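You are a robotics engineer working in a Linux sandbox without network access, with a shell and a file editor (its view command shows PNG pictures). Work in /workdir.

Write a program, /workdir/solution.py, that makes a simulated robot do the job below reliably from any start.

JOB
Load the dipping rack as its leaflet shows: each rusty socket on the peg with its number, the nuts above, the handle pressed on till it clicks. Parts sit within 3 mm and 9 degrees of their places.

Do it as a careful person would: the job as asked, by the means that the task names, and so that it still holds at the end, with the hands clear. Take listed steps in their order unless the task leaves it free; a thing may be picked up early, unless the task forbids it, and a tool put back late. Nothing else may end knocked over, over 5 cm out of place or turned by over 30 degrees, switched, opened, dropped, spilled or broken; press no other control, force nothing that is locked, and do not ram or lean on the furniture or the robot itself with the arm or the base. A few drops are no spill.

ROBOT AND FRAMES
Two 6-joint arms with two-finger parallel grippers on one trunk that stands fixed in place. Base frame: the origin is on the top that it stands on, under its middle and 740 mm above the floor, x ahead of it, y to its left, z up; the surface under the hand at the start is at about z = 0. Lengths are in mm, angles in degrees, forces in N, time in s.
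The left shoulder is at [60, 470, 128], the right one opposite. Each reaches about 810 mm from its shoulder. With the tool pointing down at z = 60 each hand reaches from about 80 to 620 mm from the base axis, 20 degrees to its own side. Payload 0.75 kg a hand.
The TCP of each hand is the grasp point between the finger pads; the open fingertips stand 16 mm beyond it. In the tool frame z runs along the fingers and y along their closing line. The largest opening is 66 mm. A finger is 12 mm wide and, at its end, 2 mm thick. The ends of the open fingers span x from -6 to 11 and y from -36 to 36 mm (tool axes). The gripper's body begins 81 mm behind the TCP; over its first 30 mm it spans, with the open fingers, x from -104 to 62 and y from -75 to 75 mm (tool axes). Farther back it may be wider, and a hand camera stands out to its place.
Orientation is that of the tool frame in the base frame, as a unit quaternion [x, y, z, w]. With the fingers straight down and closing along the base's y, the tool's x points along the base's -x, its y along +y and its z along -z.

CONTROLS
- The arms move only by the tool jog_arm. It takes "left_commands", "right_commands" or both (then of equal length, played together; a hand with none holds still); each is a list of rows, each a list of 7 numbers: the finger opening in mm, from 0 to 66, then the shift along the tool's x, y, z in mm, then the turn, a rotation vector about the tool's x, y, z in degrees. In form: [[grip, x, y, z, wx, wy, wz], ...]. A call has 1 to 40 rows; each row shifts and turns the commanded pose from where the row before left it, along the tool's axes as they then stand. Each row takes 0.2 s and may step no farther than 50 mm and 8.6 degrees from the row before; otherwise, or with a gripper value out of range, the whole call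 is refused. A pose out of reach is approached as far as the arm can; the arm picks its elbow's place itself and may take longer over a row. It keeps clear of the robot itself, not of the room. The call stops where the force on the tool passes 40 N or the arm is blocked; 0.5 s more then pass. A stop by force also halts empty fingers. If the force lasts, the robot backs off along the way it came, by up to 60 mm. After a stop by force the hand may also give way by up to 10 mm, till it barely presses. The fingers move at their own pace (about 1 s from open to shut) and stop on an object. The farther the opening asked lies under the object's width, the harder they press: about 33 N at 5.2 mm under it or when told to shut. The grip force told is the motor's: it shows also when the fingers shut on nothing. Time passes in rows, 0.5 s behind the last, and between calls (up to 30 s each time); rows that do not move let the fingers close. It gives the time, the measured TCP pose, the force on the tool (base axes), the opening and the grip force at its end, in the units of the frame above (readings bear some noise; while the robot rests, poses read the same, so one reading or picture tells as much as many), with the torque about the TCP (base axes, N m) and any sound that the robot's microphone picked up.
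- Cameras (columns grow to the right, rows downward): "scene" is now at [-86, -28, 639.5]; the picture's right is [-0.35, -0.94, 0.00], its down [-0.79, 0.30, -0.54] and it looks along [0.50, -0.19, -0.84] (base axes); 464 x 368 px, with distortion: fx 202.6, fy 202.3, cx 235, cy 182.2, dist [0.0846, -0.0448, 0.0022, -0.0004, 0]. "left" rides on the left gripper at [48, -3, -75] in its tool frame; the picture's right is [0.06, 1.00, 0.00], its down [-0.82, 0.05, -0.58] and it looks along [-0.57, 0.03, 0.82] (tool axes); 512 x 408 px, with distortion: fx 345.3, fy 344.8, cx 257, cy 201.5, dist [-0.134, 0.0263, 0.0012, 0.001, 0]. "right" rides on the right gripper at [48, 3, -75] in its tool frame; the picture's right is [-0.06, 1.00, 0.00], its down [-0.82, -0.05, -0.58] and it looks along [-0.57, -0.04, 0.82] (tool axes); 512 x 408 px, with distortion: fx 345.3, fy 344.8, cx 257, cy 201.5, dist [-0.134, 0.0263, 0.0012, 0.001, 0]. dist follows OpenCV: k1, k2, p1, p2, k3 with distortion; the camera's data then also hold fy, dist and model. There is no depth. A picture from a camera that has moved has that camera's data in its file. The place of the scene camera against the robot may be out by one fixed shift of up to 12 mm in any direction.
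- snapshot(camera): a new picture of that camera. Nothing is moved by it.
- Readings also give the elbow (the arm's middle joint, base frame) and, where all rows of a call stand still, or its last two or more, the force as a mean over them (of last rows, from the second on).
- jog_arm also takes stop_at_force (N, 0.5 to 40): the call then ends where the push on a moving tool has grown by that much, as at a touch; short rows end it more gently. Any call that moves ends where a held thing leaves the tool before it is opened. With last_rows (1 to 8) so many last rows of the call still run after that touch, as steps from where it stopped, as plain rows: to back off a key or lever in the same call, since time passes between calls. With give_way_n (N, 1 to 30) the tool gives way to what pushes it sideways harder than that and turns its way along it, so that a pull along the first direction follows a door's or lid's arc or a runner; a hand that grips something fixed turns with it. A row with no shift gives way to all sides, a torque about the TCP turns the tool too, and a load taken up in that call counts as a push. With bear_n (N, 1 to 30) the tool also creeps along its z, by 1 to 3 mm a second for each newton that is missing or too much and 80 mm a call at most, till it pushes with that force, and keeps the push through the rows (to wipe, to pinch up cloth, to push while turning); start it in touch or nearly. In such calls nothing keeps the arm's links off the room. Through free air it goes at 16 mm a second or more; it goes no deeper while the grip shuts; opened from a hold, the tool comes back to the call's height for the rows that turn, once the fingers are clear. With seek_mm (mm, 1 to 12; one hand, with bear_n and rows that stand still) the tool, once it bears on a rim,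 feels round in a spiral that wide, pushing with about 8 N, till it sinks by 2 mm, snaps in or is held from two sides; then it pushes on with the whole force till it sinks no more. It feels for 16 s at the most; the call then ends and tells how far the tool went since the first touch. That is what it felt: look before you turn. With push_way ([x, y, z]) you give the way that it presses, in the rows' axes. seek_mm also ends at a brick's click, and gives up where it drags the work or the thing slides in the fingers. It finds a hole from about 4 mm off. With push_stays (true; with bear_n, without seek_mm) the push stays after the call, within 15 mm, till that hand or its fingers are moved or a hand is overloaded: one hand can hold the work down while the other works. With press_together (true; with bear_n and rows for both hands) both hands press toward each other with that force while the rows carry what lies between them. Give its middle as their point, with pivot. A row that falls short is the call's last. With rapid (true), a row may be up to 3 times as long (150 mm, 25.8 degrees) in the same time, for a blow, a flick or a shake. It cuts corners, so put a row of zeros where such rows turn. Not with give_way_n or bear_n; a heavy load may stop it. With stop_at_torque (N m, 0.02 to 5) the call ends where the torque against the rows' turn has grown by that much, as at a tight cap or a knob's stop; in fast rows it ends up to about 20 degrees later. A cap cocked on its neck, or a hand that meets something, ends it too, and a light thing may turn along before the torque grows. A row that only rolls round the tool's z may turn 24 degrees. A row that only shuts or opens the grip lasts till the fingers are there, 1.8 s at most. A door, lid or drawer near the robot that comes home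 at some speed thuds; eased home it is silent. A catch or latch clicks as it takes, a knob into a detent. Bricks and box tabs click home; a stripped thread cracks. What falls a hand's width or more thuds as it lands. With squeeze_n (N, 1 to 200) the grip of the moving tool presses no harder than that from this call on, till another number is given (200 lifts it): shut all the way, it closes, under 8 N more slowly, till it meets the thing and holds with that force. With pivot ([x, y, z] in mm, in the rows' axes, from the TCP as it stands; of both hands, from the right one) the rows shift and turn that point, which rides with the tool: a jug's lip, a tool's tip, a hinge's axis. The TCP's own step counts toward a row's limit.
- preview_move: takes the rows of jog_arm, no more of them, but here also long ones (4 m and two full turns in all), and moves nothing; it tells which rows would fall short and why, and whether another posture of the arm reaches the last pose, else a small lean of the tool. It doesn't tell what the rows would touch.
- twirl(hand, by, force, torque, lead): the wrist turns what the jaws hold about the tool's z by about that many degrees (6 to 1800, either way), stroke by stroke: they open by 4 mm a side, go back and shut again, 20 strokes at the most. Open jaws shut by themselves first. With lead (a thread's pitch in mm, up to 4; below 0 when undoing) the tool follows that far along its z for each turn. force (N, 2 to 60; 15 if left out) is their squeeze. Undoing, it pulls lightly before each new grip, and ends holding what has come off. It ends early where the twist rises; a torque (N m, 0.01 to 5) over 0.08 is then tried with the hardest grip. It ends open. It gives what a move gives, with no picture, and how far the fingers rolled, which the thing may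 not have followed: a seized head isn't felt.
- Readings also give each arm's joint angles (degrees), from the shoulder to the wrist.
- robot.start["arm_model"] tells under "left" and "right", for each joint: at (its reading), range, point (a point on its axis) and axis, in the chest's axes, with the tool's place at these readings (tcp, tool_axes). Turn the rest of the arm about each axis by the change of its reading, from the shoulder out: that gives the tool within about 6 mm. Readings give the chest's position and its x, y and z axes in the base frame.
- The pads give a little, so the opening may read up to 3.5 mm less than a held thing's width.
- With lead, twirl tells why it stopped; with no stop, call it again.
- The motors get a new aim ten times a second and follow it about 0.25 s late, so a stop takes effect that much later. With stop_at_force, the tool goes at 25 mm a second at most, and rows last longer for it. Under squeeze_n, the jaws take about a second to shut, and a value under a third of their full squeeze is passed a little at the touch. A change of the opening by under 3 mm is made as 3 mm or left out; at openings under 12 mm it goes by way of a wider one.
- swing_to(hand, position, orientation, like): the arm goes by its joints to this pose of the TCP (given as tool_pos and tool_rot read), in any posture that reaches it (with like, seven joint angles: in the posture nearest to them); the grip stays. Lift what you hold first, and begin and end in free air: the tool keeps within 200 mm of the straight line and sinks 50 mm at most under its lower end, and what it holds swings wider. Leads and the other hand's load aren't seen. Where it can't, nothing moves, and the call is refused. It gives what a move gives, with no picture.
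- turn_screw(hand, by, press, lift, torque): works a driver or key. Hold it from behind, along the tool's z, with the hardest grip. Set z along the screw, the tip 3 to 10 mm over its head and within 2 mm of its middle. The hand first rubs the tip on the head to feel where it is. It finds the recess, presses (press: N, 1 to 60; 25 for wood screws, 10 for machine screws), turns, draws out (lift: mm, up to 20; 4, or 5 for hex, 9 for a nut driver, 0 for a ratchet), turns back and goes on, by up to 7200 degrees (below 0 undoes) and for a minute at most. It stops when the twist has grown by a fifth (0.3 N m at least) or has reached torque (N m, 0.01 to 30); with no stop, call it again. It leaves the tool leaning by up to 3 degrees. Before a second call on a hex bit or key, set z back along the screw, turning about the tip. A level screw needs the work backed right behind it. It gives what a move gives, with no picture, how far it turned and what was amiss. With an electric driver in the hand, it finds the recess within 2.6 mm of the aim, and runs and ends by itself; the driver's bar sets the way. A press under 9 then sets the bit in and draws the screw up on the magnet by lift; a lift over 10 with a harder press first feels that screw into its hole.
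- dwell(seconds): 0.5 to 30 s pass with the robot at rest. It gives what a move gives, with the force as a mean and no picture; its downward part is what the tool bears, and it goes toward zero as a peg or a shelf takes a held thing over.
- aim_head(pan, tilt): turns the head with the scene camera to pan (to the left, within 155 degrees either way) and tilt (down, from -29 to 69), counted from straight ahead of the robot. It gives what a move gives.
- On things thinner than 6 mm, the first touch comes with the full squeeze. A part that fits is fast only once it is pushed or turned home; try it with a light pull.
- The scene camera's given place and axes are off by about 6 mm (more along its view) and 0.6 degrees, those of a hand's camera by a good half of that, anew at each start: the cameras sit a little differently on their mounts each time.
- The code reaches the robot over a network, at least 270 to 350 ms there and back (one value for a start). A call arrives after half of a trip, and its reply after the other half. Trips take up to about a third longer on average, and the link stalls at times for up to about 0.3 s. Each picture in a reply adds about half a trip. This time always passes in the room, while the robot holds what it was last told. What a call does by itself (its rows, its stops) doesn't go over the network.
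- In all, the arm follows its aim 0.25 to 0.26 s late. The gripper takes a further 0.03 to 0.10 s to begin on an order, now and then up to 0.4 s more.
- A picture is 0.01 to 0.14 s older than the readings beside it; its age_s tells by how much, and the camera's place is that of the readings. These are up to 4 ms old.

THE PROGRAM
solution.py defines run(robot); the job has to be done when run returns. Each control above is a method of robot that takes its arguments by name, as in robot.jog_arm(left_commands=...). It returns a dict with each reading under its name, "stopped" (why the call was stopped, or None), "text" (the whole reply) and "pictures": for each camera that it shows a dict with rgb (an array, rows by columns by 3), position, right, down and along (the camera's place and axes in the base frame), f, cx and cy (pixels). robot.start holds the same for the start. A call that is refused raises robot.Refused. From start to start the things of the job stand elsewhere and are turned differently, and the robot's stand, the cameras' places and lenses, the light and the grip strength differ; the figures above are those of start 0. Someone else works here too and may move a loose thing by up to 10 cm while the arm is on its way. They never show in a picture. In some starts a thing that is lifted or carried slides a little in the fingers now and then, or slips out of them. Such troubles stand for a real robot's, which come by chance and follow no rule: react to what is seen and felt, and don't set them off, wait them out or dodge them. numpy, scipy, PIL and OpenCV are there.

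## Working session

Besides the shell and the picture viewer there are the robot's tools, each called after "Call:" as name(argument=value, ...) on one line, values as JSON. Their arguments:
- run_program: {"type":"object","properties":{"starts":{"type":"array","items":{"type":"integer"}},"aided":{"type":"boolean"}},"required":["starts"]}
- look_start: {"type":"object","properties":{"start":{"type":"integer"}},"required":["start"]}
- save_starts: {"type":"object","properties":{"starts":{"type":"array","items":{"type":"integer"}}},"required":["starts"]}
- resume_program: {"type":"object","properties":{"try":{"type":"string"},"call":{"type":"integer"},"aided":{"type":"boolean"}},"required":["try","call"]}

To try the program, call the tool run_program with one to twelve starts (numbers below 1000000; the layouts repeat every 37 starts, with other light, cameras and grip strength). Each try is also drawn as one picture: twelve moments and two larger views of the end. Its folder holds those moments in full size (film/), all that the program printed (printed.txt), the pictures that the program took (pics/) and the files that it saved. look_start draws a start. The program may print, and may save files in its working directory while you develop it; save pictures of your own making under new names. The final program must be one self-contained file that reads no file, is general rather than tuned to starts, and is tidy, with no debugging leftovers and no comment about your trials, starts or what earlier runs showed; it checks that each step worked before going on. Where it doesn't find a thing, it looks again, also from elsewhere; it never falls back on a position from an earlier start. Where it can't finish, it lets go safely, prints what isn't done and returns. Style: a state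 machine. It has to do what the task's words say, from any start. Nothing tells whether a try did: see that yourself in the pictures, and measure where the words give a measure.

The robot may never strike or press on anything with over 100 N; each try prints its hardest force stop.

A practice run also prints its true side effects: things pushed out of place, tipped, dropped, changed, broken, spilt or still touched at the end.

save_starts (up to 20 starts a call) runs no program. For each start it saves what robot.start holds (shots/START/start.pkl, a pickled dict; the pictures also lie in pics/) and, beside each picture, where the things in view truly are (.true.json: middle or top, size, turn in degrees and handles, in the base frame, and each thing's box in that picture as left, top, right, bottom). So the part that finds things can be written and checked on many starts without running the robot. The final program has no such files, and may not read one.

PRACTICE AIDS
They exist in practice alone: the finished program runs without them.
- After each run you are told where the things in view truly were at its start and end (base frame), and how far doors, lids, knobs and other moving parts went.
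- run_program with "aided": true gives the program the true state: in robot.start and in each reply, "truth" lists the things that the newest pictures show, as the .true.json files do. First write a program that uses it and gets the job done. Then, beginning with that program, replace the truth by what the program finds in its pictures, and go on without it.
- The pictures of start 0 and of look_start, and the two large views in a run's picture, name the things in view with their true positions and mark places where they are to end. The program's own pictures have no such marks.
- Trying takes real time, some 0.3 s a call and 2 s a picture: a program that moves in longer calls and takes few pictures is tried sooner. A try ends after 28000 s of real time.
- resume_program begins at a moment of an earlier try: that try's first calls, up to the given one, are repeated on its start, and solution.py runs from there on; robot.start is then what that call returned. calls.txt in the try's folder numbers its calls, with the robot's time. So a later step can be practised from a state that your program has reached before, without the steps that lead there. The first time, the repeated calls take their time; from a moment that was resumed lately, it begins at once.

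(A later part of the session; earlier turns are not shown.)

```bash
cd /workdir; ls; ls src tmp runs; wc -l src/*
```

```text
pics
runs
shots
solution.py
src
start0
tmp
runs:
002_start1
004_start0
005_start0
006_start0
006_start1
006_start2
007_start0
008_start0
008_start3
009_start0
009_start3
010_start3
011_start3
012_start3

src:
a_geom.py
b_arm.py
c_view.py
d_plate.py
e_parts.py
f_spot.py
g_bench.py
h_plan.py

tmp:
__pycache__
bases.pkl
build.sh
cal0.pkl
cal1.pkl
cam.py
dev.py
ex.py
fit.py
kin.py
m.png
m2.png
mont.py
pnp0.pkl
pnp1.pkl
pnp2.pkl
sol.py
sv.py
t1.py
t2.py
t3.py
t4.py
t5.py
t6.py
t7.py
t8.py
tab.py
u1.py
u10.py
u2.py
u3.py
u4.py
u5.py
u6.py
u7.py
u8.py
u9.py
xl.py
  112 src/a_geom.py
  174 src/b_arm.py
  173 src/c_view.py
  106 src/d_plate.py
  109 src/e_parts.py
  169 src/f_spot.py
   97 src/g_bench.py
  197 src/h_plan.py
 1137 total
```

```bash
cd /workdir; cat src/a_geom.py src/b_arm.py
```

```text
"""Loads the dipping rack: tube, sockets, deck, nuts, collar and handle, in the leaflet's order.

Both arms are first calibrated on the rack's hole pattern. Every part is then measured with a hand
camera, brought near the right arm if need be, measured again in the grip and felt onto its place.
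Lengths are in mm and angles in degrees; a pose is a pair (position, rotation matrix).
"""
from dataclasses import dataclass

import cv2
import numpy as np
from scipy.optimize import linear_sum_assignment
from scipy.spatial.transform import Rotation

UP = np.array([0.0, 0.0, 1.0])


# ---------------------------------------------------------------- geometry

def turn(vector):
    return cv2.Rodrigues(np.radians(np.asarray(vector, float)))[0]


def turn_vector(R):
    return Rotation.from_matrix(R).as_rotvec(degrees=True)


def rx(angle):
    return turn([angle, 0, 0])


def ry(angle):
    return turn([0, angle, 0])


def rz(angle):
    return turn([0, 0, angle])


def norm(v):
    return np.linalg.norm(v, axis=-1)


def wrap(angle, period=360.0):
    return (angle + period / 2) % period - period / 2


def bearing(v):
    return np.degrees(np.arctan2(v[..., 1], v[..., 0]))


def polar(radius, angle, z=0.0):
    a = np.radians(angle)
    return np.stack(np.broadcast_arrays(radius * np.cos(a), radius * np.sin(a), z), -1)


def compose(a, b):
    return a[0] + a[1] @ b[0], a[1] @ b[1]


def invert(a):
    return -a[1].T @ a[0], a[1].T


def apply(pose, points):
    return np.asarray(points, float) @ pose[1].T + pose[0]


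def nudged(pose, step):
    """The pose shifted and turned along its own axes."""
    return compose(pose, (step[:3], turn(step[3:])))


def raised(pose, height):
    return pose[0] + UP * height, pose[1]


def lean(R):
    """Angle between a frame's z axis and the vertical."""
    return np.degrees(np.arccos(np.clip(R[2, 2], -1, 1)))


def heading(R):
    """Turn of a nearly upright frame about the vertical."""
    return np.degrees(np.arctan2(R[1, 0] - R[0, 1], R[0, 0] + R[1, 1]))


def hand_turn(yaw, pitch=0.0, roll=0.0):
    """Fingers down, the camera facing towards yaw; pitch swings the fingers that way."""
    return rz(yaw) @ ry(-pitch) @ rx(roll) @ ry(180)


def jacobian(function, x, step=1e-3):
    value = function(x)
    return value, np.stack([(function(x + e * step) - value) / step for e in np.eye(len(x))], 1)


def minimise(residuals, x, rounds):
    for _ in range(rounds):
        value, J = jacobian(residuals, x)
        x = x - np.linalg.lstsq(J, value, rcond=None)[0]
    return x


class Trouble(Exception):
    """A step did not work."""


class Stopped(Trouble):
    """An arm did not get through its move."""



# ---------------------------------------------------------------- arms

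UPPER_ARM, FOREARM, HAND = np.array([60.0, 0.0, 300.0]), 300.0, 199.7
FINGERTIP = 16.0
OPEN = 66.0
WRIST_SAG = 3.9e-3
ELBOW_LIMIT_Y = 552.0
ASTRAY = 7.0
STUCK = np.array([0.0, 0.12, 0.12, 0.3, 0.1, 0.4])


class Arm:
    """One arm. Joint vectors are motor readings; poses are true ones, through the calibration."""

    def __init__(self, robot, side):
        self.robot, self.side = robot, side
        self.sign = 1.0 if side == "left" else -1.0
        start = robot.start
        self.shoulder = np.add(start["arm_model"][side]["point"][1], start["chest position"])
        self.calibration = np.zeros(12)
        self.read(start)
        self.mount = compose(invert(self.forward(self.q)), told_pose(start["pictures"][side]))
        self.aim = self.q.copy()
        self.grip = OPEN
        self.lag = {1: np.zeros(6), -1: np.zeros(6)}
        self.tint = None

    def chain(self, q):
        """The tool's pose, and the axes of the forearm's roll and the wrist's pitch."""
        upper = rz(-self.sign * q[0]) @ ry(q[1])
        fore = upper @ ry(q[2])
        wrist = fore @ rz(-self.sign * q[3]) @ ry(q[4])
        p = self.shoulder + upper @ UPPER_ARM + fore[:, 2] * FOREARM + wrist[:, 2] * HAND
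        return (p, wrist @ rz(-self.sign * q[5])), -self.sign * fore[:, 2], wrist[:, 1]

    def forward(self, q):
        return self.chain(q)[0]

    def inverse(self, pose):
        p, R = pose
        w = p - R[:, 2] * HAND - self.shoulder
        upper, kink = norm(UPPER_ARM), np.degrees(np.arctan2(UPPER_ARM[0], UPPER_ARM[2]))
        bend = np.arccos(np.clip((w @ w - upper ** 2 - FOREARM ** 2) / (2 * upper * FOREARM), -1, 1))
        lift = (np.arctan2(norm(w[:2]), w[2])
                - np.arctan2(FOREARM * np.sin(bend), upper + FOREARM * np.cos(bend)))
        M = (rz(bearing(w)) @ ry(np.degrees(lift + bend))).T @ R
        return np.array([-self.sign * bearing(w), np.degrees(lift) - kink, np.degrees(bend) + kink,
                         -self.sign * bearing(M[:, 2]), lean(M),
                         -self.sign * np.degrees(np.arctan2(M[2, 1], -M[2, 0]))])

    def error(self, q, calibration):
        """How far the joints truly stand from their readings: offsets and the sag of the wrist."""
        (_, R), roll_axis, pitch_axis = self.chain(q)
        centre = 95 * R[:, 2] - 10 * R[:, 0]
        moment = WRIST_SAG * np.array([-centre[1], centre[0], 0.0])
        return calibration[6:] + [0, 0, 0, roll_axis @ moment, pitch_axis @ moment, 0]

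    def tool(self, q=None):
        q = self.q if q is None else q
        return self.forward(q + self.error(q, self.calibration))

    def camera(self, q, calibration):
        tool = self.forward(q + self.error(q, calibration))
        return compose(tool, (self.mount[0] + calibration[:3], turn(calibration[3:6]) @ self.mount[1]))

    def joints(self, pose):
        q = self.inverse(pose)
        q = q - self.error(q, self.calibration)
        q[5] = wrap(q[5])
        return q

    def margin(self, pose):
        """Degrees by which a pose stays within the joints' ranges and the elbow off the side wall."""
        q = self.joints(pose)
        elbow = abs(self.shoulder[1]) - UPPER_ARM[2] * np.sin(np.radians(q[1])) * np.sin(np.radians(q[0]))
        return min(67 - q[1], q[2] - 26, 160 - q[2], 110 - abs(q[3]), q[4] - 12, 123 - q[4],
                   171 - abs(q[5]), (ELBOW_LIMIT_Y - elbow) / 5)

    def read(self, reply):
        side = self.side
        self.reply = reply
        self.q = self.inverse((np.array(reply[side + "_tool_pos"], float),
                               Rotation.from_quat(reply[side + "_tool_rot"]).as_matrix()))
        self.gap = reply[side + "_finger_gap"]
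        self.force = np.array(reply[side + "_wrist_force"], float)

    def look(self):
        picture = self.robot.snapshot(camera=self.side)["pictures"][self.side]
        q = self.inverse(compose(told_pose(picture), invert(self.mount)))
        view = View(picture, self.camera(q, self.calibration))
        view.q, view.tool = q, self.tool(q)
        view.hide_fingers(self.gap)
        return view

    def send(self, aims):
        """Commands the joint vectors one after another; raises Stopped if the arm does not get through."""
        for first in range(0, len(aims), 40):
            batch = aims[first:first + 40]
            poses = [self.forward(q) for q in [self.aim, *batch]]
            steps = [compose(invert(a), b) for a, b in zip(poses, poses[1:])]
            rows = [[float(v) for v in (self.grip, *p, *turn_vector(R))] for p, R in steps]
            self.read(self.robot.jog_arm(**{self.side + "_commands": rows}))
            self.aim = np.array(batch[-1])
            if self.reply["stopped"] or abs(self.aim - self.q).max() > ASTRAY:
                self.aim = self.q.copy()
                raise Stopped(f"the {self.side} arm stopped: {self.reply['stopped'] or 'it fell short'}")

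    def between(self, a, b, step):
        """Joint vectors from a to b, each within one row's reach of the one before."""
        count = int(abs(b - a).max() / 7.5) + 1
        while True:
            way = [a + (b - a) * t for t in np.linspace(0, 1, count + 1)]
            poses = [self.forward(q) for q in way]
            excess = max(max(norm(m[0] - n[0]) / step, norm(turn_vector(m[1].T @ n[1])) / 8)
                         for m, n in zip(poses, poses[1:]))
            if excess <= 1:
                return way[1:]
            count = max(count + 1, int(count * excess))

    def through(self, targets, step=30.0):
        """Moves through joint vectors in free air, leading each joint by the lag it last showed."""
        aims, lead, last, sense = [self.aim], self.aim - self.q, self.q, np.zeros(6)
        for q in targets:
            moves = abs(q - last) > 0.03
            sense = np.where(moves, np.sign(q - last), sense)
            last = np.where(moves, q, last)
            lead = np.select([sense > 0, sense < 0], [self.lag[1], self.lag[-1]], lead)
            aims += self.between(aims[-1], q + lead, step)
        self.send(aims[1:])
        for way in (1, -1):
            self.lag[way] = np.where(sense == way, np.clip(self.aim - self.q, -3, 3), self.lag[way])

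    def line(self, goal, step=20.0):
        p, R = self.tool()
        swing = turn_vector(R.T @ goal[1])
        count = int(max(norm(goal[0] - p) / step, norm(swing) / 6)) + 1
        poses = [(p + (goal[0] - p) * t, R @ turn(swing * t)) for t in np.linspace(0, 1, count + 1)[1:]]
        self.through([self.joints(pose) for pose in poses], step + 15)

    def miss(self, goal, q=None):
        p, R = self.tool(q)
        return np.r_[p - goal[0], turn_vector(R @ goal[1].T)]

    def step_to(self, goal):
        """A short, exact move; joints that would barely move stay stuck and the others make up for them."""
        q = self.joints(goal)
        free = abs(q - self.q) >= STUCK
        q = np.where(free, q, self.q)
        off, J = jacobian(lambda v: self.miss(goal, v) * [3, 3, 1, 1.5, 1.5, 1], q)
        q[free] -= np.linalg.lstsq(J[:, free], off, rcond=None)[0]
        self.through([q], 6)

    def approach(self, goal, back, within):
        """Closes in on the goal from the offsets in back, until the tool is within a sideways distance of it."""
        self.line((goal[0] + back[0], goal[1]), 12)
        for offset in back[1:]:
            self.step_to((goal[0] + offset, goal[1]))
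        for _ in range(6):
            self.step_to(goal)
            miss = self.miss(goal)
            if norm(miss[:2]) < within and abs(miss[2]) < 1.5:
                return

    def push(self, shift):
        """Shifts the command without minding the lag, as is needed in contact."""
        p, R = self.forward(self.aim)
        count = int(norm(shift) / 4) + 1
        self.send([self.inverse((p + shift * (i + 1) / count, R)) for i in range(count)])

    def fingers(self, opening):
        self.grip = float(np.clip(opening, 0, OPEN))
        self.send([self.aim] * 2)
```

```bash
cd /workdir; cat src/c_view.py src/d_plate.py
```

```text
# ---------------------------------------------------------------- pictures

FINGER_OUTLINE = np.array([[-1.3, 0.3, 17.3], [8.6, 0.3, 17.3], [-45, 11.5, -73], [11.3, 49, -43], [-25, 60, -60]])


def told_pose(picture):
    u, _, v = np.linalg.svd(np.array([picture["right"], picture["down"], picture["along"]], float).T)
    return np.array(picture["position"], float), u @ v


def sample(image, pixels):
    grid = pixels.reshape(-1, pixels.shape[-2], 2).astype(np.float32)
    values = cv2.remap(image, grid[..., 0], grid[..., 1], cv2.INTER_CUBIC, borderMode=cv2.BORDER_REPLICATE)
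    return values.reshape(pixels.shape[:-1] + image.shape[2:])


class View:
    """A picture with its camera's pose and a mask of what cannot be used in it."""

    def __init__(self, picture, pose):
        self.rgb = picture["rgb"].astype(np.float32)
        self.pose = pose
        self.focal = np.array([picture["f"], picture.get("fy", picture["f"])])
        self.centre = np.array([picture["cx"], picture["cy"]])
        self.dist = np.array(picture.get("dist", np.zeros(5)), float)
        self.q = self.tool = None
        self.uncover()

    def uncover(self):
        self.hidden = np.ones(self.rgb.shape[:2], np.uint8)
        self.hidden[3:-3, 3:-3] = 0

    def project(self, points):
        X = (points - self.pose[0]) @ self.pose[1]
        depth = np.maximum(X[..., 2], 1.0)
        x, y = X[..., 0] / depth, X[..., 1] / depth
        k1, k2, p1, p2, k3 = self.dist
        r2 = np.minimum(x * x + y * y, 2.0)
        gain = 1 + r2 * (k1 + r2 * (k2 + r2 * k3))
        return np.stack([x * gain + 2 * p1 * x * y + p2 * (r2 + 2 * x * x),
                         y * gain + 2 * p2 * x * y + p1 * (r2 + 2 * y * y)], -1) * self.focal + self.centre

    def on_plane(self, pixels, z):
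        K = np.array([[self.focal[0], 0, self.centre[0]], [0, self.focal[1], self.centre[1]], [0, 0, 1]])
        flat = cv2.undistortPoints(np.asarray(pixels, float).reshape(-1, 1, 2), K, self.dist)[:, 0]
        rays = np.c_[flat, np.ones(len(flat))] @ self.pose[1].T
        return self.pose[0] + rays * ((z - self.pose[0][2]) / rays[:, 2:])

    def shows(self, pixels):
        height, width = self.hidden.shape
        u = np.clip(np.round(pixels[..., 0]), 0, width - 1).astype(int)
        v = np.clip(np.round(pixels[..., 1]), 0, height - 1).astype(int)
        return self.hidden[v, u] == 0

    def cover(self, pixels, grow):
        hull = cv2.convexHull(np.clip(pixels, -3000, 3000).round().astype(np.int32))
        cv2.fillConvexPoly(self.hidden, hull, 1)
        cv2.polylines(self.hidden, [hull], True, 1, grow)

    def hide(self, pieces, grow=5):
        for points in pieces:
            ahead = (points - self.pose[0]) @ self.pose[1][:, 2] > 10
            if ahead.any():
                self.cover(self.project(points[ahead]), grow)

    def hide_fingers(self, gap):
        for side in (1, -1):
            X = apply(invert(self.pose), apply(self.tool, (FINGER_OUTLINE + [0, gap / 2, 0]) * [1, side, 1]))
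            self.cover(X[:, :2] / X[:, 2:] * self.focal * 0.98 + self.centre, 13)


@dataclass
class Edges:
    """Points on a thing's edges, in its own frame, with the way along and the way out at each.

    A sense of 1 is an edge that gets brighter outwards, -1 darker, 0 a thin dark line and 2 any change.
    """
    points: np.ndarray
    along: np.ndarray
    out: np.ndarray
    sense: np.ndarray

    @staticmethod
    def of(points, along, out, sense):
        return Edges(points, np.broadcast_to(along, points.shape), np.broadcast_to(out, points.shape),
                     np.full(len(points), sense))

    @staticmethod
    def join(pieces):
        return Edges(*(np.concatenate(field) for field in zip(*(vars(e).values() for e in pieces))))

    def only(self, keep):
        return Edges(*(field[keep] for field in vars(self).values()))

    def moved(self, pose):
        return Edges(apply(pose, self.points), self.along @ pose[1].T, self.out @ pose[1].T, self.sense)

    def in_picture(self, view, pose):
        """Pixels of the points, and the unit normals there."""
        pixels = view.project(apply(pose, self.points))
        along = view.project(apply(pose, self.points + 0.1 * self.along)) - pixels
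        out = view.project(apply(pose, self.points + 0.1 * self.out)) - pixels
        normals = along[:, ::-1] * [1, -1] / (norm(along)[:, None] + 1e-9)
        return pixels, normals * np.sign((normals * out).sum(1))[:, None]


def circle(centre, radius, sense, count=48):
    angles = np.arange(count) * 360 / count
    return Edges.of(centre + polar(radius, angles), polar(1, angles + 90), polar(1, angles), sense)


def edge_strength(view, shade, edges, pixels, normals, offsets):
    """How well each offset along each normal looks like the edge; the offsets are half a pixel apart."""
    spread = np.arange(offsets[0] - 2, offsets[-1] + 2.1, 0.5)
    colours = sample(view.rgb, pixels[:, None] + spread[:, None] * normals[:, None])
    values = colours @ np.asarray(shade, np.float32)
    sense = edges.sense[:, None]
    line = (values[:, 8:] + values[:, :-8]) / 2 - values[:, 4:-4]
    change = norm(colours[:, 6:-2] - colours[:, 2:-6]) / 1.5
    return np.select([sense == 0, sense == 2], [line, change], sense * (values[:, 6:-2] - values[:, 2:-6]))


def find_edges(view, shade, edges, pose, reach):
    """The nearest strong edge to each point: its pixel, normal and strength, and whether it is in view."""
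    pixels, normals = edges.in_picture(view, pose)
    offsets = np.arange(-reach, reach + 0.1, 0.5)
    strength = edge_strength(view, shade, edges, pixels, normals, offsets)
    a, b, c = strength[:, :-2], strength[:, 1:-1], strength[:, 2:]
    peaks = np.where((b >= a) & (b >= c), b, 0)
    best = (peaks * np.exp(-0.5 * (offsets[1:-1] / reach) ** 2)).argmax(1)
    a, b, c, peaks = (v[np.arange(len(best)), best] for v in (a, b, c, peaks))
    offset = offsets[best + 1] + 0.25 * np.clip((a - c) / np.minimum(a - 2 * b + c, -1e-6), -1, 1)
    found = pixels + offset[:, None] * normals
    shown = view.shows(pixels)
    return found, normals, peaks * shown * view.shows(found), shown


@dataclass
class Fit:
    pose: tuple
    match: float
    seen: float


def fit_edges(views, shape, shade, pose, spread, reaches=(5, 3, 2, 2)):
    """Fits a pose to the edges in some views; spread is how far each of its six values may be off.

    shape gives the edges for an eye's position. The match is the share of the points in view that lie
    on an edge, and seen the share in view.
    """
    step = np.zeros(6)
    for reach in reaches:
        now = nudged(pose, step)
        shapes = [shape(apply(invert(now), view.pose[0])) for view in views]
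        results = [find_edges(view, shade, edges, now, reach) for view, edges in zip(views, shapes)]
        found, normals, strength, shown = (np.concatenate(field) for field in zip(*results))

        def misses(x):
            moved = nudged(pose, x)
            pixels = np.concatenate([v.project(apply(moved, e.points)) for v, e in zip(views, shapes)])
            return ((pixels - found) * normals).sum(1)

        trust = np.clip((strength - 4) / 20, 0, 1)
        for _ in range(3):
            miss, J = jacobian(misses, step)
            weight = trust / (1 + (miss / (0.3 * reach)) ** 2)
            prior = np.asarray(spread, float) ** -2
            step = step - np.linalg.solve(J.T @ (J * weight[:, None]) + np.diag(prior),
                                          J.T @ (weight * miss) + prior * step)
    hits = np.clip((strength - 4) / 6, 0, 1) * np.exp(-0.5 * (misses(step) / 0.9) ** 2)
    return Fit(nudged(pose, step), hits.sum() / max(shown.sum(), 1), shown.mean())


# ---------------------------------------------------------------- the rack's plates

BASE_RADIUS, BASE_TOP = 80.0, 11.0
PEG_CIRCLE, PEG_ANGLES = 48.0, 30.0 + 60 * np.arange(6)
RINGS = {24: 17.43, 22: 15.81, 19: 14.5, 17: 12.93, 14: 11.5, 12: 9.95}
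HOLES = np.concatenate([polar(radius, 60.0 * np.arange(6)) for radius in (30, 46, 62)])
GREY = (1 / 3, 1 / 3, 1 / 3)


def base_edges(numbers=()):
    """Holes and rim of the base's top, and the rings round the pegs if their numbers are known."""
    return Edges.join([circle(hole, 3.05, 1, 12) for hole in HOLES]
                      + [circle(np.zeros(3), BASE_RADIUS, -1, 120)]
                      + [circle(polar(PEG_CIRCLE, a), RINGS[n], 0, 32) for a, n in zip(PEG_ANGLES, numbers)])


def match_holes(view, centre, span):
    """Pose of a plate's top from its pattern of holes, searched for around a centre."""
    rim = 66
    axis = np.arange(-span - rim, span + rim + 1.0)
    pixels = view.project(centre + np.stack([*np.meshgrid(axis, axis, indexing="ij"), np.zeros((len(axis),) * 2)], -1))
    flat = cv2.GaussianBlur(sample(np.log(view.rgb.mean(2) + 15), pixels), (0, 0), 1.3)
    around = np.min([np.roll(flat, tuple(p[:2].round().astype(int)), (0, 1))
                     for p in polar(5.5, 30.0 * np.arange(12))], 0)
    depth = (around - flat) * view.shows(pixels)
    peaks = (depth == cv2.dilate(depth, np.ones((7, 7)))) & (depth > 0.15)
    if peaks.sum() < 6:
        return None
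    near = np.exp(-0.5 * (cv2.distanceTransform((~peaks).astype(np.uint8), cv2.DIST_L2, 3) / 3) ** 2)
    yaws = np.arange(-30, 30, 3)
    votes = np.array([sum(near[u:u + 2 * span + 1, v:v + 2 * span + 1]
                          for u, v, _ in (HOLES @ rz(yaw).T).round().astype(int) + rim) for yaw in yaws])
    k, u, v = np.unravel_index(votes.argmax(), votes.shape)
    first = (centre + [u - span, v - span, 0], rz(yaws[k]))
    spots, step = pixels[peaks], np.zeros(6)
    scale = view.focal[0] / norm(centre - view.pose[0])
    for tolerance in (6, 5, 3, 2):
        distance = norm(spots[:, None] - view.project(apply(nudged(first, step), HOLES)))
        close = distance.min(1) < tolerance * scale
        holes = HOLES[distance.argmin(1)[close]]
        step = minimise(lambda x: np.r_[(view.project(apply(nudged(first, x), holes)) - spots[close]).ravel(),
                                        x * [0.03, 0.03, 0.03, 0.3, 0.3, 0.3]], step, 2)
    return nudged(first, step) if close.sum() >= 7 else None


def ring_strengths(view, pose):
    """For each peg, how clearly the ring of each socket number shows round it."""
    table = np.zeros((6, 6))
    for i, angle in enumerate(PEG_ANGLES):
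        for j, radius in enumerate(RINGS.values()):
            ring = circle(polar(PEG_CIRCLE, angle), radius, 0, 32)
            pixels, normals = ring.in_picture(view, pose)
            strength = edge_strength(view, GREY, ring, pixels, normals, [0.0])[:, 0]
            table[i, j] = (strength * view.shows(pixels)).mean()
    return table


class Rack:
    """The rack's base: where it stands, and the calibration of both arms against it."""

    def __init__(self, arms, centre):
        self.arms = arms
        self.pose = (np.array([*centre[:2], BASE_TOP]), np.eye(3))
        self.sightings = []
        self.rings = np.zeros((6, 6))

    def numbers(self):
        """The socket number at each peg."""
        return [list(RINGS)[j] for j in linear_sum_assignment(self.rings, maximize=True)[1]]

    def sight(self, arm, view):
        pose = match_holes(view, self.pose[0], 45)
        if pose is None:
            return False
        pose = (pose[0], pose[1] @ rz(-60 * round((heading(pose[1]) - heading(self.pose[1])) / 60)))
        fit = fit_edges([view], lambda eye: base_edges(), GREY, pose, [30] * 3 + [10] * 3, (4, 3, 2))
        if fit.match < 0.5 or fit.seen < 0.45:
            return False
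        self.rings += ring_strengths(view, fit.pose)
        edges = base_edges(self.numbers())
        fit = fit_edges([view], lambda eye: edges, GREY, fit.pose, [30] * 3 + [10] * 3, (2, 2))
        self.sightings.append((arm, view.q, compose(invert(view.pose), fit.pose)))
        self.calibrate()
        return True

    def calibrate(self):
        spread = np.array([3, 3, 3, 0.3, 0.3, 0.3, 1, 0.5, 0.7, 3, 3, 3])

        def misses(x):
            values = dict(zip(self.arms, x[4:].reshape(2, 12)))
            poses = [compose(arm.camera(q, values[arm]), seen) for arm, q, seen in self.sightings]
            return np.array([np.r_[(p - x[:3]) / 0.3, np.degrees(cv2.Rodrigues(R @ rz(-x[3]))[0][:, 0]) / 0.1]
                             for p, R in poses])

        x = np.r_[self.pose[0], heading(self.pose[1]), np.ravel([arm.calibration for arm in self.arms])]
        weights = np.ones((len(self.sightings), 1))
        for _ in range(3):
            x = minimise(lambda v: np.r_[(misses(v) * weights).ravel(), (v[2] - BASE_TOP) / 0.2,
                                         (v[4:].reshape(2, 12) / spread).ravel()], x, 1)
            weights = (1 + (misses(x) ** 2).sum(1, keepdims=True) / 20) ** -0.5
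        self.misses = misses(x)
        self.pose = (x[:3], rz(x[3]))
        for arm, values in zip(self.arms, x[4:].reshape(2, 12)):
            arm.calibration = values
```

```bash
cd /workdir; cat src/e_parts.py src/f_spot.py
```

```text
# ---------------------------------------------------------------- the parts' shapes

def ring(across, z, sides=48):
    """Corners of a regular polygon with a flat towards x, or of a circle."""
    radius = across / 2 / (np.cos(np.pi / sides) if sides < 12 else 1)
    return polar(radius, (np.arange(sides) + 0.5) * 360 / sides, z)


def prism(across, low, high, sides=48):
    return np.r_[ring(across, low, sides), ring(across, high, sides)]


def rounded_box(size, radius, z):
    ball = np.concatenate([polar(np.cos(a), np.arange(0, 360, 22.5), np.sin(a))
                           for a in np.radians(np.arange(-90, 91, 22.5))])
    corners = np.array([[i, j, k] for i in (-1, 1) for j in (-1, 1) for k in (-1, 1)]) * (np.divide(size, 2) - radius)
    return np.concatenate([c + radius * ball[(ball * c >= -1e-9).all(1)] for c in corners]) + z * UP


def trace(corners, inside, sense, spacing=1.2):
    """Edges along a closed line of corners, with a point that lies within it."""
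    ways = np.roll(corners, -1, 0) - corners
    ends = np.cumsum(norm(ways))
    count = int(np.clip(ends[-1] / spacing, 12, 120))
    marks = (np.arange(count) + 0.5) * ends[-1] / count
    k = np.searchsorted(ends, marks)
    along = ways[k] / norm(ways[k])[:, None]
    points = corners[k] + ways[k] - along * (ends[k] - marks)[:, None]
    return Edges.of(points, along, (points - inside) / norm(points - inside)[:, None], sense)


@dataclass(eq=False)
class Kind:
    """A part's shape, standing on its origin: convex pieces, and the openings in its top and its foot."""
    name: str
    colour: str
    width: float
    height: float
    pieces: list
    top: list
    foot: list
    period: float
    grip_height: float
    number: int = 0

    def __post_init__(self):
        self.points = np.concatenate(self.pieces)
        self.middle = UP * self.height / 2

    def edges(self, eye):
        """The outline and the openings that show from an eye's position."""
        axes = np.linalg.svd((self.middle - eye)[None])[2]

        def flat(points):
            X = (points - eye) @ axes.T
            return (1000 * X[:, 1:] / X[:, :1]).astype(np.float32)

        hulls = [piece[cv2.convexHull(flat(piece), returnPoints=False)[:, 0]] for piece in self.pieces]
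        found = []
        for hull in hulls:
            edges = trace(hull, hull.mean(0), 2)
            for other in (flat(h) for h in hulls if h is not hull):
                edges = edges.only(np.array([cv2.pointPolygonTest(other, p.tolist(), False) < 0
                                             for p in flat(edges.points)], bool))
            found.append(edges)
        slope = 0.25 * norm(eye[:2])
        openings = self.top if eye[2] - self.height > slope else self.foot if -eye[2] > slope else []
        return Edges.join(found + [trace(corners, corners.mean(0), 2) for corners in openings])


def socket(number, width, height):
    return Kind(f"socket {number}", "rust", width, height, [prism(width, 0, height)],
                [ring(number + 0.4, height, 6)], [ring(9.7, 0, 4)], 60, 17, number)


def sleeve(name, colour, width, height, bore, sides=48):
    return Kind(name, colour, width, height, [prism(width, 0, height, sides)],
                [ring(bore, height)], [ring(bore, 0)], 60 if sides == 6 else 0, height / 2)


DECK_TOP = 5.0
HANDLE_LEAN = 103.0
SOCKETS = [socket(24, 33, 36), socket(22, 30, 33), socket(19, 26, 31),
           socket(17, 24, 29), socket(14, 20, 27), socket(12, 18, 25)]
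TUBE = sleeve("tube", "grey", 22, 44, 14.6)
NUT = sleeve("nut", "rust", 24, 13, 14, 6)
COLLAR = sleeve("collar", "black", 24, 13, 14.6)
DECK = Kind("deck", "blue", 26, 25, [prism(136, 0, DECK_TOP, 120), prism(26, DECK_TOP, 25)]
            + [prism(12, DECK_TOP, 20, 16) + polar(PEG_CIRCLE, angle) for angle in PEG_ANGLES],
            [ring(12.6, 25, 6) @ rz(30)] + [ring(6.1, DECK_TOP, 24) + hole for hole in HOLES], [], 60, 14)
HANDLE = Kind("handle", "orange", 24, 34, [prism(24, 0, 22), rounded_box((56, 14, 14), 4, 27)],
              [], [ring(8.4, 0)], 180, 8)
HANDLE_BAR = (56.0, 27.0)
KINDS = [TUBE, *SOCKETS, DECK, NUT, COLLAR, HANDLE]


@dataclass(eq=False)
class Part:
    kind: Kind
    pose: tuple
    distance: float = np.inf

    def middle(self):
        return apply(self.pose, self.kind.middle)

    def pieces(self):
        return [apply(self.pose, piece) for piece in self.kind.pieces]


# ---------------------------------------------------------------- finding parts in a picture

TONES = {"table": (0, 0, 0), "shade": (0.02, -0.02, -0.6), "white": (-0.13, 0.22, 0.15),
         "rust": (0.26, -0.01, -1.1), "grey": (-0.15, 0.26, -0.6), "black": (-0.09, 0.18, -1.35),
         "orange": (0.52, -0.55, -0.4), "blue": (-0.59, 0.75, -0.6)}
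BLOBS = {"rust": ("rust",), "grey": ("grey", "black"), "black": ("grey", "black"),
         "orange": ("orange",), "blue": ("blue",)}
ON_TABLE = (8, 8, 1, 0.2, 0.2, 15)
SIGHT = 420.0
HELD_MATCH = 0.7
PAD = np.array([3.0, 0.0, 11.0])


def tones(view):
    """Redness, blueness and brightness of each pixel, as logarithms."""
    return np.log(cv2.GaussianBlur(view.rgb, (0, 0), 1) + 8) @ np.float32([[1, 0, 0], [-1, -1, 1], [0, 1, 0]])


def colour_names(view, tint):
    """The name of each pixel's colour, judged against the table's tint."""
    values = tones(view)
    table = (norm(values[..., :2] - tint) < 0.08) & (view.hidden == 0)
    values -= np.float32([*tint, np.median(values[table, 2]) if table.sum() > 500 else np.log(150)])
    distances = [norm((values - np.float32(tone)) * np.float32([1, 1, 0.3])) for tone in TONES.values()]
    return np.where(view.hidden == 0, np.array(list(TONES))[np.argmin(distances, 0)], "hidden")


def resting_turns(kind):
    """The ways in which a part can lie on the table."""
    upright = [rz(yaw) for yaw in np.arange(0, kind.period or 1, 10)]
    if kind is DECK:
        return upright
    lying = rx(HANDLE_LEAN if kind is HANDLE else 90)
    return upright + [rz(yaw) @ lying for yaw in range(0, 360 if kind.number or kind is HANDLE else 180, 10)]


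def rested(kind, R, middle):
    """Pose of a part that rests on the table, turned by R, under its middle."""
    return np.r_[(middle - R @ kind.middle)[:2], -(kind.points @ R[2]).min()], R


def hull_of(pixels):
    return cv2.convexHull(pixels.astype(np.float32))


def hull_centre(hull):
    moments = cv2.moments(hull)
    return np.array([moments["m10"], moments["m01"]]) / max(moments["m00"], 1e-6)


def overlap(view, kind, R, blob):
    """How well the part, turned by R and put where the blob is, covers it; and that pose."""
    height = kind.middle @ R[2] - (kind.points @ R[2]).min()
    middle = target = view.on_plane(hull_centre(blob), height)[0]
    for _ in range(2):
        pose = rested(kind, R, middle)
        hull = hull_of(view.project(apply(pose, kind.points)))
        middle = middle + target - view.on_plane(hull_centre(hull), height)[0]
    shared = cv2.intersectConvexConvex(hull, blob)[0]
    return shared / (cv2.contourArea(hull) + cv2.contourArea(blob) - shared), pose


def fit_resting(view, kind, pose, reaches=(4, 3, 2, 2)):
    """Fits a part that rests on the table to the edges round a first guess."""
    stand = (pose[0] * [1, 1, 0], np.eye(3))
    within = compose(invert(stand), pose)
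    fit = fit_edges([view], lambda eye: kind.edges(apply(invert(within), eye)).moved(within),
                    GREY, stand, ON_TABLE, reaches)
    return Fit(compose(fit.pose, within), fit.match, fit.seen)


def spot_deck(view, blob):
    top = match_holes(view, view.on_plane(hull_centre(blob), DECK_TOP)[0], 40)
    if top is None:
        return []
    return [(DECK, fit_resting(view, DECK, (top[0] * [1, 1, 0], rz(heading(top[1]))), (6, 4, 3, 2, 2)))]


def spot_small(view, colour, blob):
    guesses = []
    for kind in (k for k in KINDS if k.colour == colour):
        turns = resting_turns(kind)
        if overlap(view, kind, turns[0], blob)[0] < 0.35:
            continue
        covers = [overlap(view, kind, R, blob) for R in turns]
        for upright in (True, False):
            cover, pose = max((c for c in covers if (lean(c[1][1]) < 45) == upright), key=lambda c: c[0])
            guesses.append((cover, kind, pose))
    best = max([cover for cover, _, _ in guesses], default=0)
    fits = []
    for cover, kind, pose in guesses:
        if cover > max(0.62, best - 0.14):
            twists = (0, 15, 30, 45) if kind.number and lean(pose[1]) < 45 else (0,)
            fits += [(kind, fit_resting(view, kind, (pose[0], pose[1] @ rz(twist)))) for twist in twists]
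    return fits


def stands_free(names, blob):
    """Whether a blob is wholly in view and has table round much of it."""
    inside = cv2.fillConvexPoly(np.zeros(names.shape, np.uint8), blob.astype(np.int32), 1)
    border = cv2.dilate(inside, np.ones((5, 5))) > 0
    around = names[(cv2.dilate(inside, np.ones((15, 15))) > 0) & ~border]
    return "hidden" not in names[border] and np.isin(around, ("table", "shade")).mean() > 0.3


def spot(view, names):
    """The parts that a picture shows resting on the table, as pairs of kind and fit."""
    found = []
    for colour, members in BLOBS.items():
        mask = cv2.morphologyEx(np.isin(names, members).astype(np.uint8), cv2.MORPH_OPEN, np.ones((3, 3)))
        mask = cv2.morphologyEx(mask, cv2.MORPH_CLOSE, np.ones((5, 5)))
        for outline in cv2.findContours(mask, cv2.RETR_EXTERNAL, cv2.CHAIN_APPROX_SIMPLE)[0]:
            blob = hull_of(outline[:, 0])
            if cv2.contourArea(blob) < 120:
                continue
            if colour != "blue" and not stands_free(names, blob):
                continue
            place = view.on_plane(hull_centre(blob), 10)[0]
            distance = (place - view.pose[0]) @ view.pose[1][:, 2]
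            if not 30 < distance < SIGHT:
                continue
            fits = spot_deck(view, blob) if colour == "blue" else spot_small(view, colour, blob)
            found += [(kind, fit) for kind, fit in fits if fit.seen > (0.45 if kind is DECK else 0.8)]
    found.sort(key=lambda item: -item[1].match)
    kept = []
    for kind, fit in found:
        middle = apply(fit.pose, kind.middle)
        if fit.match > 0.68 and all(norm((middle - apply(f.pose, k.middle))[:2]) > 17 for k, f in kept):
            kept.append((kind, fit))
    return kept


def by_label(view, kind, pose):
    """A socket's pose turned to its square drive, which has a flat under each of its two labels."""
    if not kind.number:
        return pose
    facing = bearing(apply(invert(pose), view.pose[0]))
    angles = facing + np.arange(-66, 67, 2.0)
    wall = np.stack([polar(kind.width / 2, angles, z) for z in np.linspace(0.25, 0.75, 14) * kind.height])
    blue = sample(view.rgb, view.project(apply(pose, wall)))[..., 2]
    white = (blue > 1.7 * np.median(blue) + 30).mean(0)
    corners = np.array([30.0, 90.0, 150.0])
    marks = [white[abs(wrap(angles - corner, 180)) < 24].sum() for corner in corners]
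    label = corners[np.argmax(marks if max(marks) > 0.7 else abs(wrap(corners - facing, 180)))]
    return pose[0], pose[1] @ rz(label - 90)


def fit_held(view, kind, hold):
    """Fits a part between the fingers; hold is its last known pose in the tool's frame."""
    pads = (np.array([PAD[0], 0, PAD[2]]), np.eye(3))

    def fit_from(guess, spread, reaches):
        within = compose(invert(pads), guess)
        fit = fit_edges([view], lambda eye: kind.edges(apply(invert(within), eye)).moved(within),
                        GREY, compose(view.tool, pads), spread, reaches)
        return Fit(compose(invert(view.tool), compose(fit.pose, within)), fit.match, fit.seen)

    if kind is not DECK:
        view.uncover()
    best = fit_from(hold, (2, 2, 1.5, 1, 2, 4), (8, 5, 3, 2, 2))
    if best.match < HELD_MATCH:
        guesses = [compose((pads[0] + [across, 0, along], ry(pivot)), compose(invert(pads), hold))
                   for pivot in range(-48, 49, 12) for along in (-5, 0, 5, 10) for across in (-4, 0, 4)]
        rough = sorted((fit_from(g, (3, 2, 3, 1, 8, 6), (10, 5)) for g in guesses), key=lambda f: -f.match)
        fits = [fit_from(f.pose, (3, 2, 3, 1, 8, 6), (8, 5, 3, 2, 2)) for f in rough[:6]]
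        best = max([best, *fits], key=lambda f: f.match)
    return best
```

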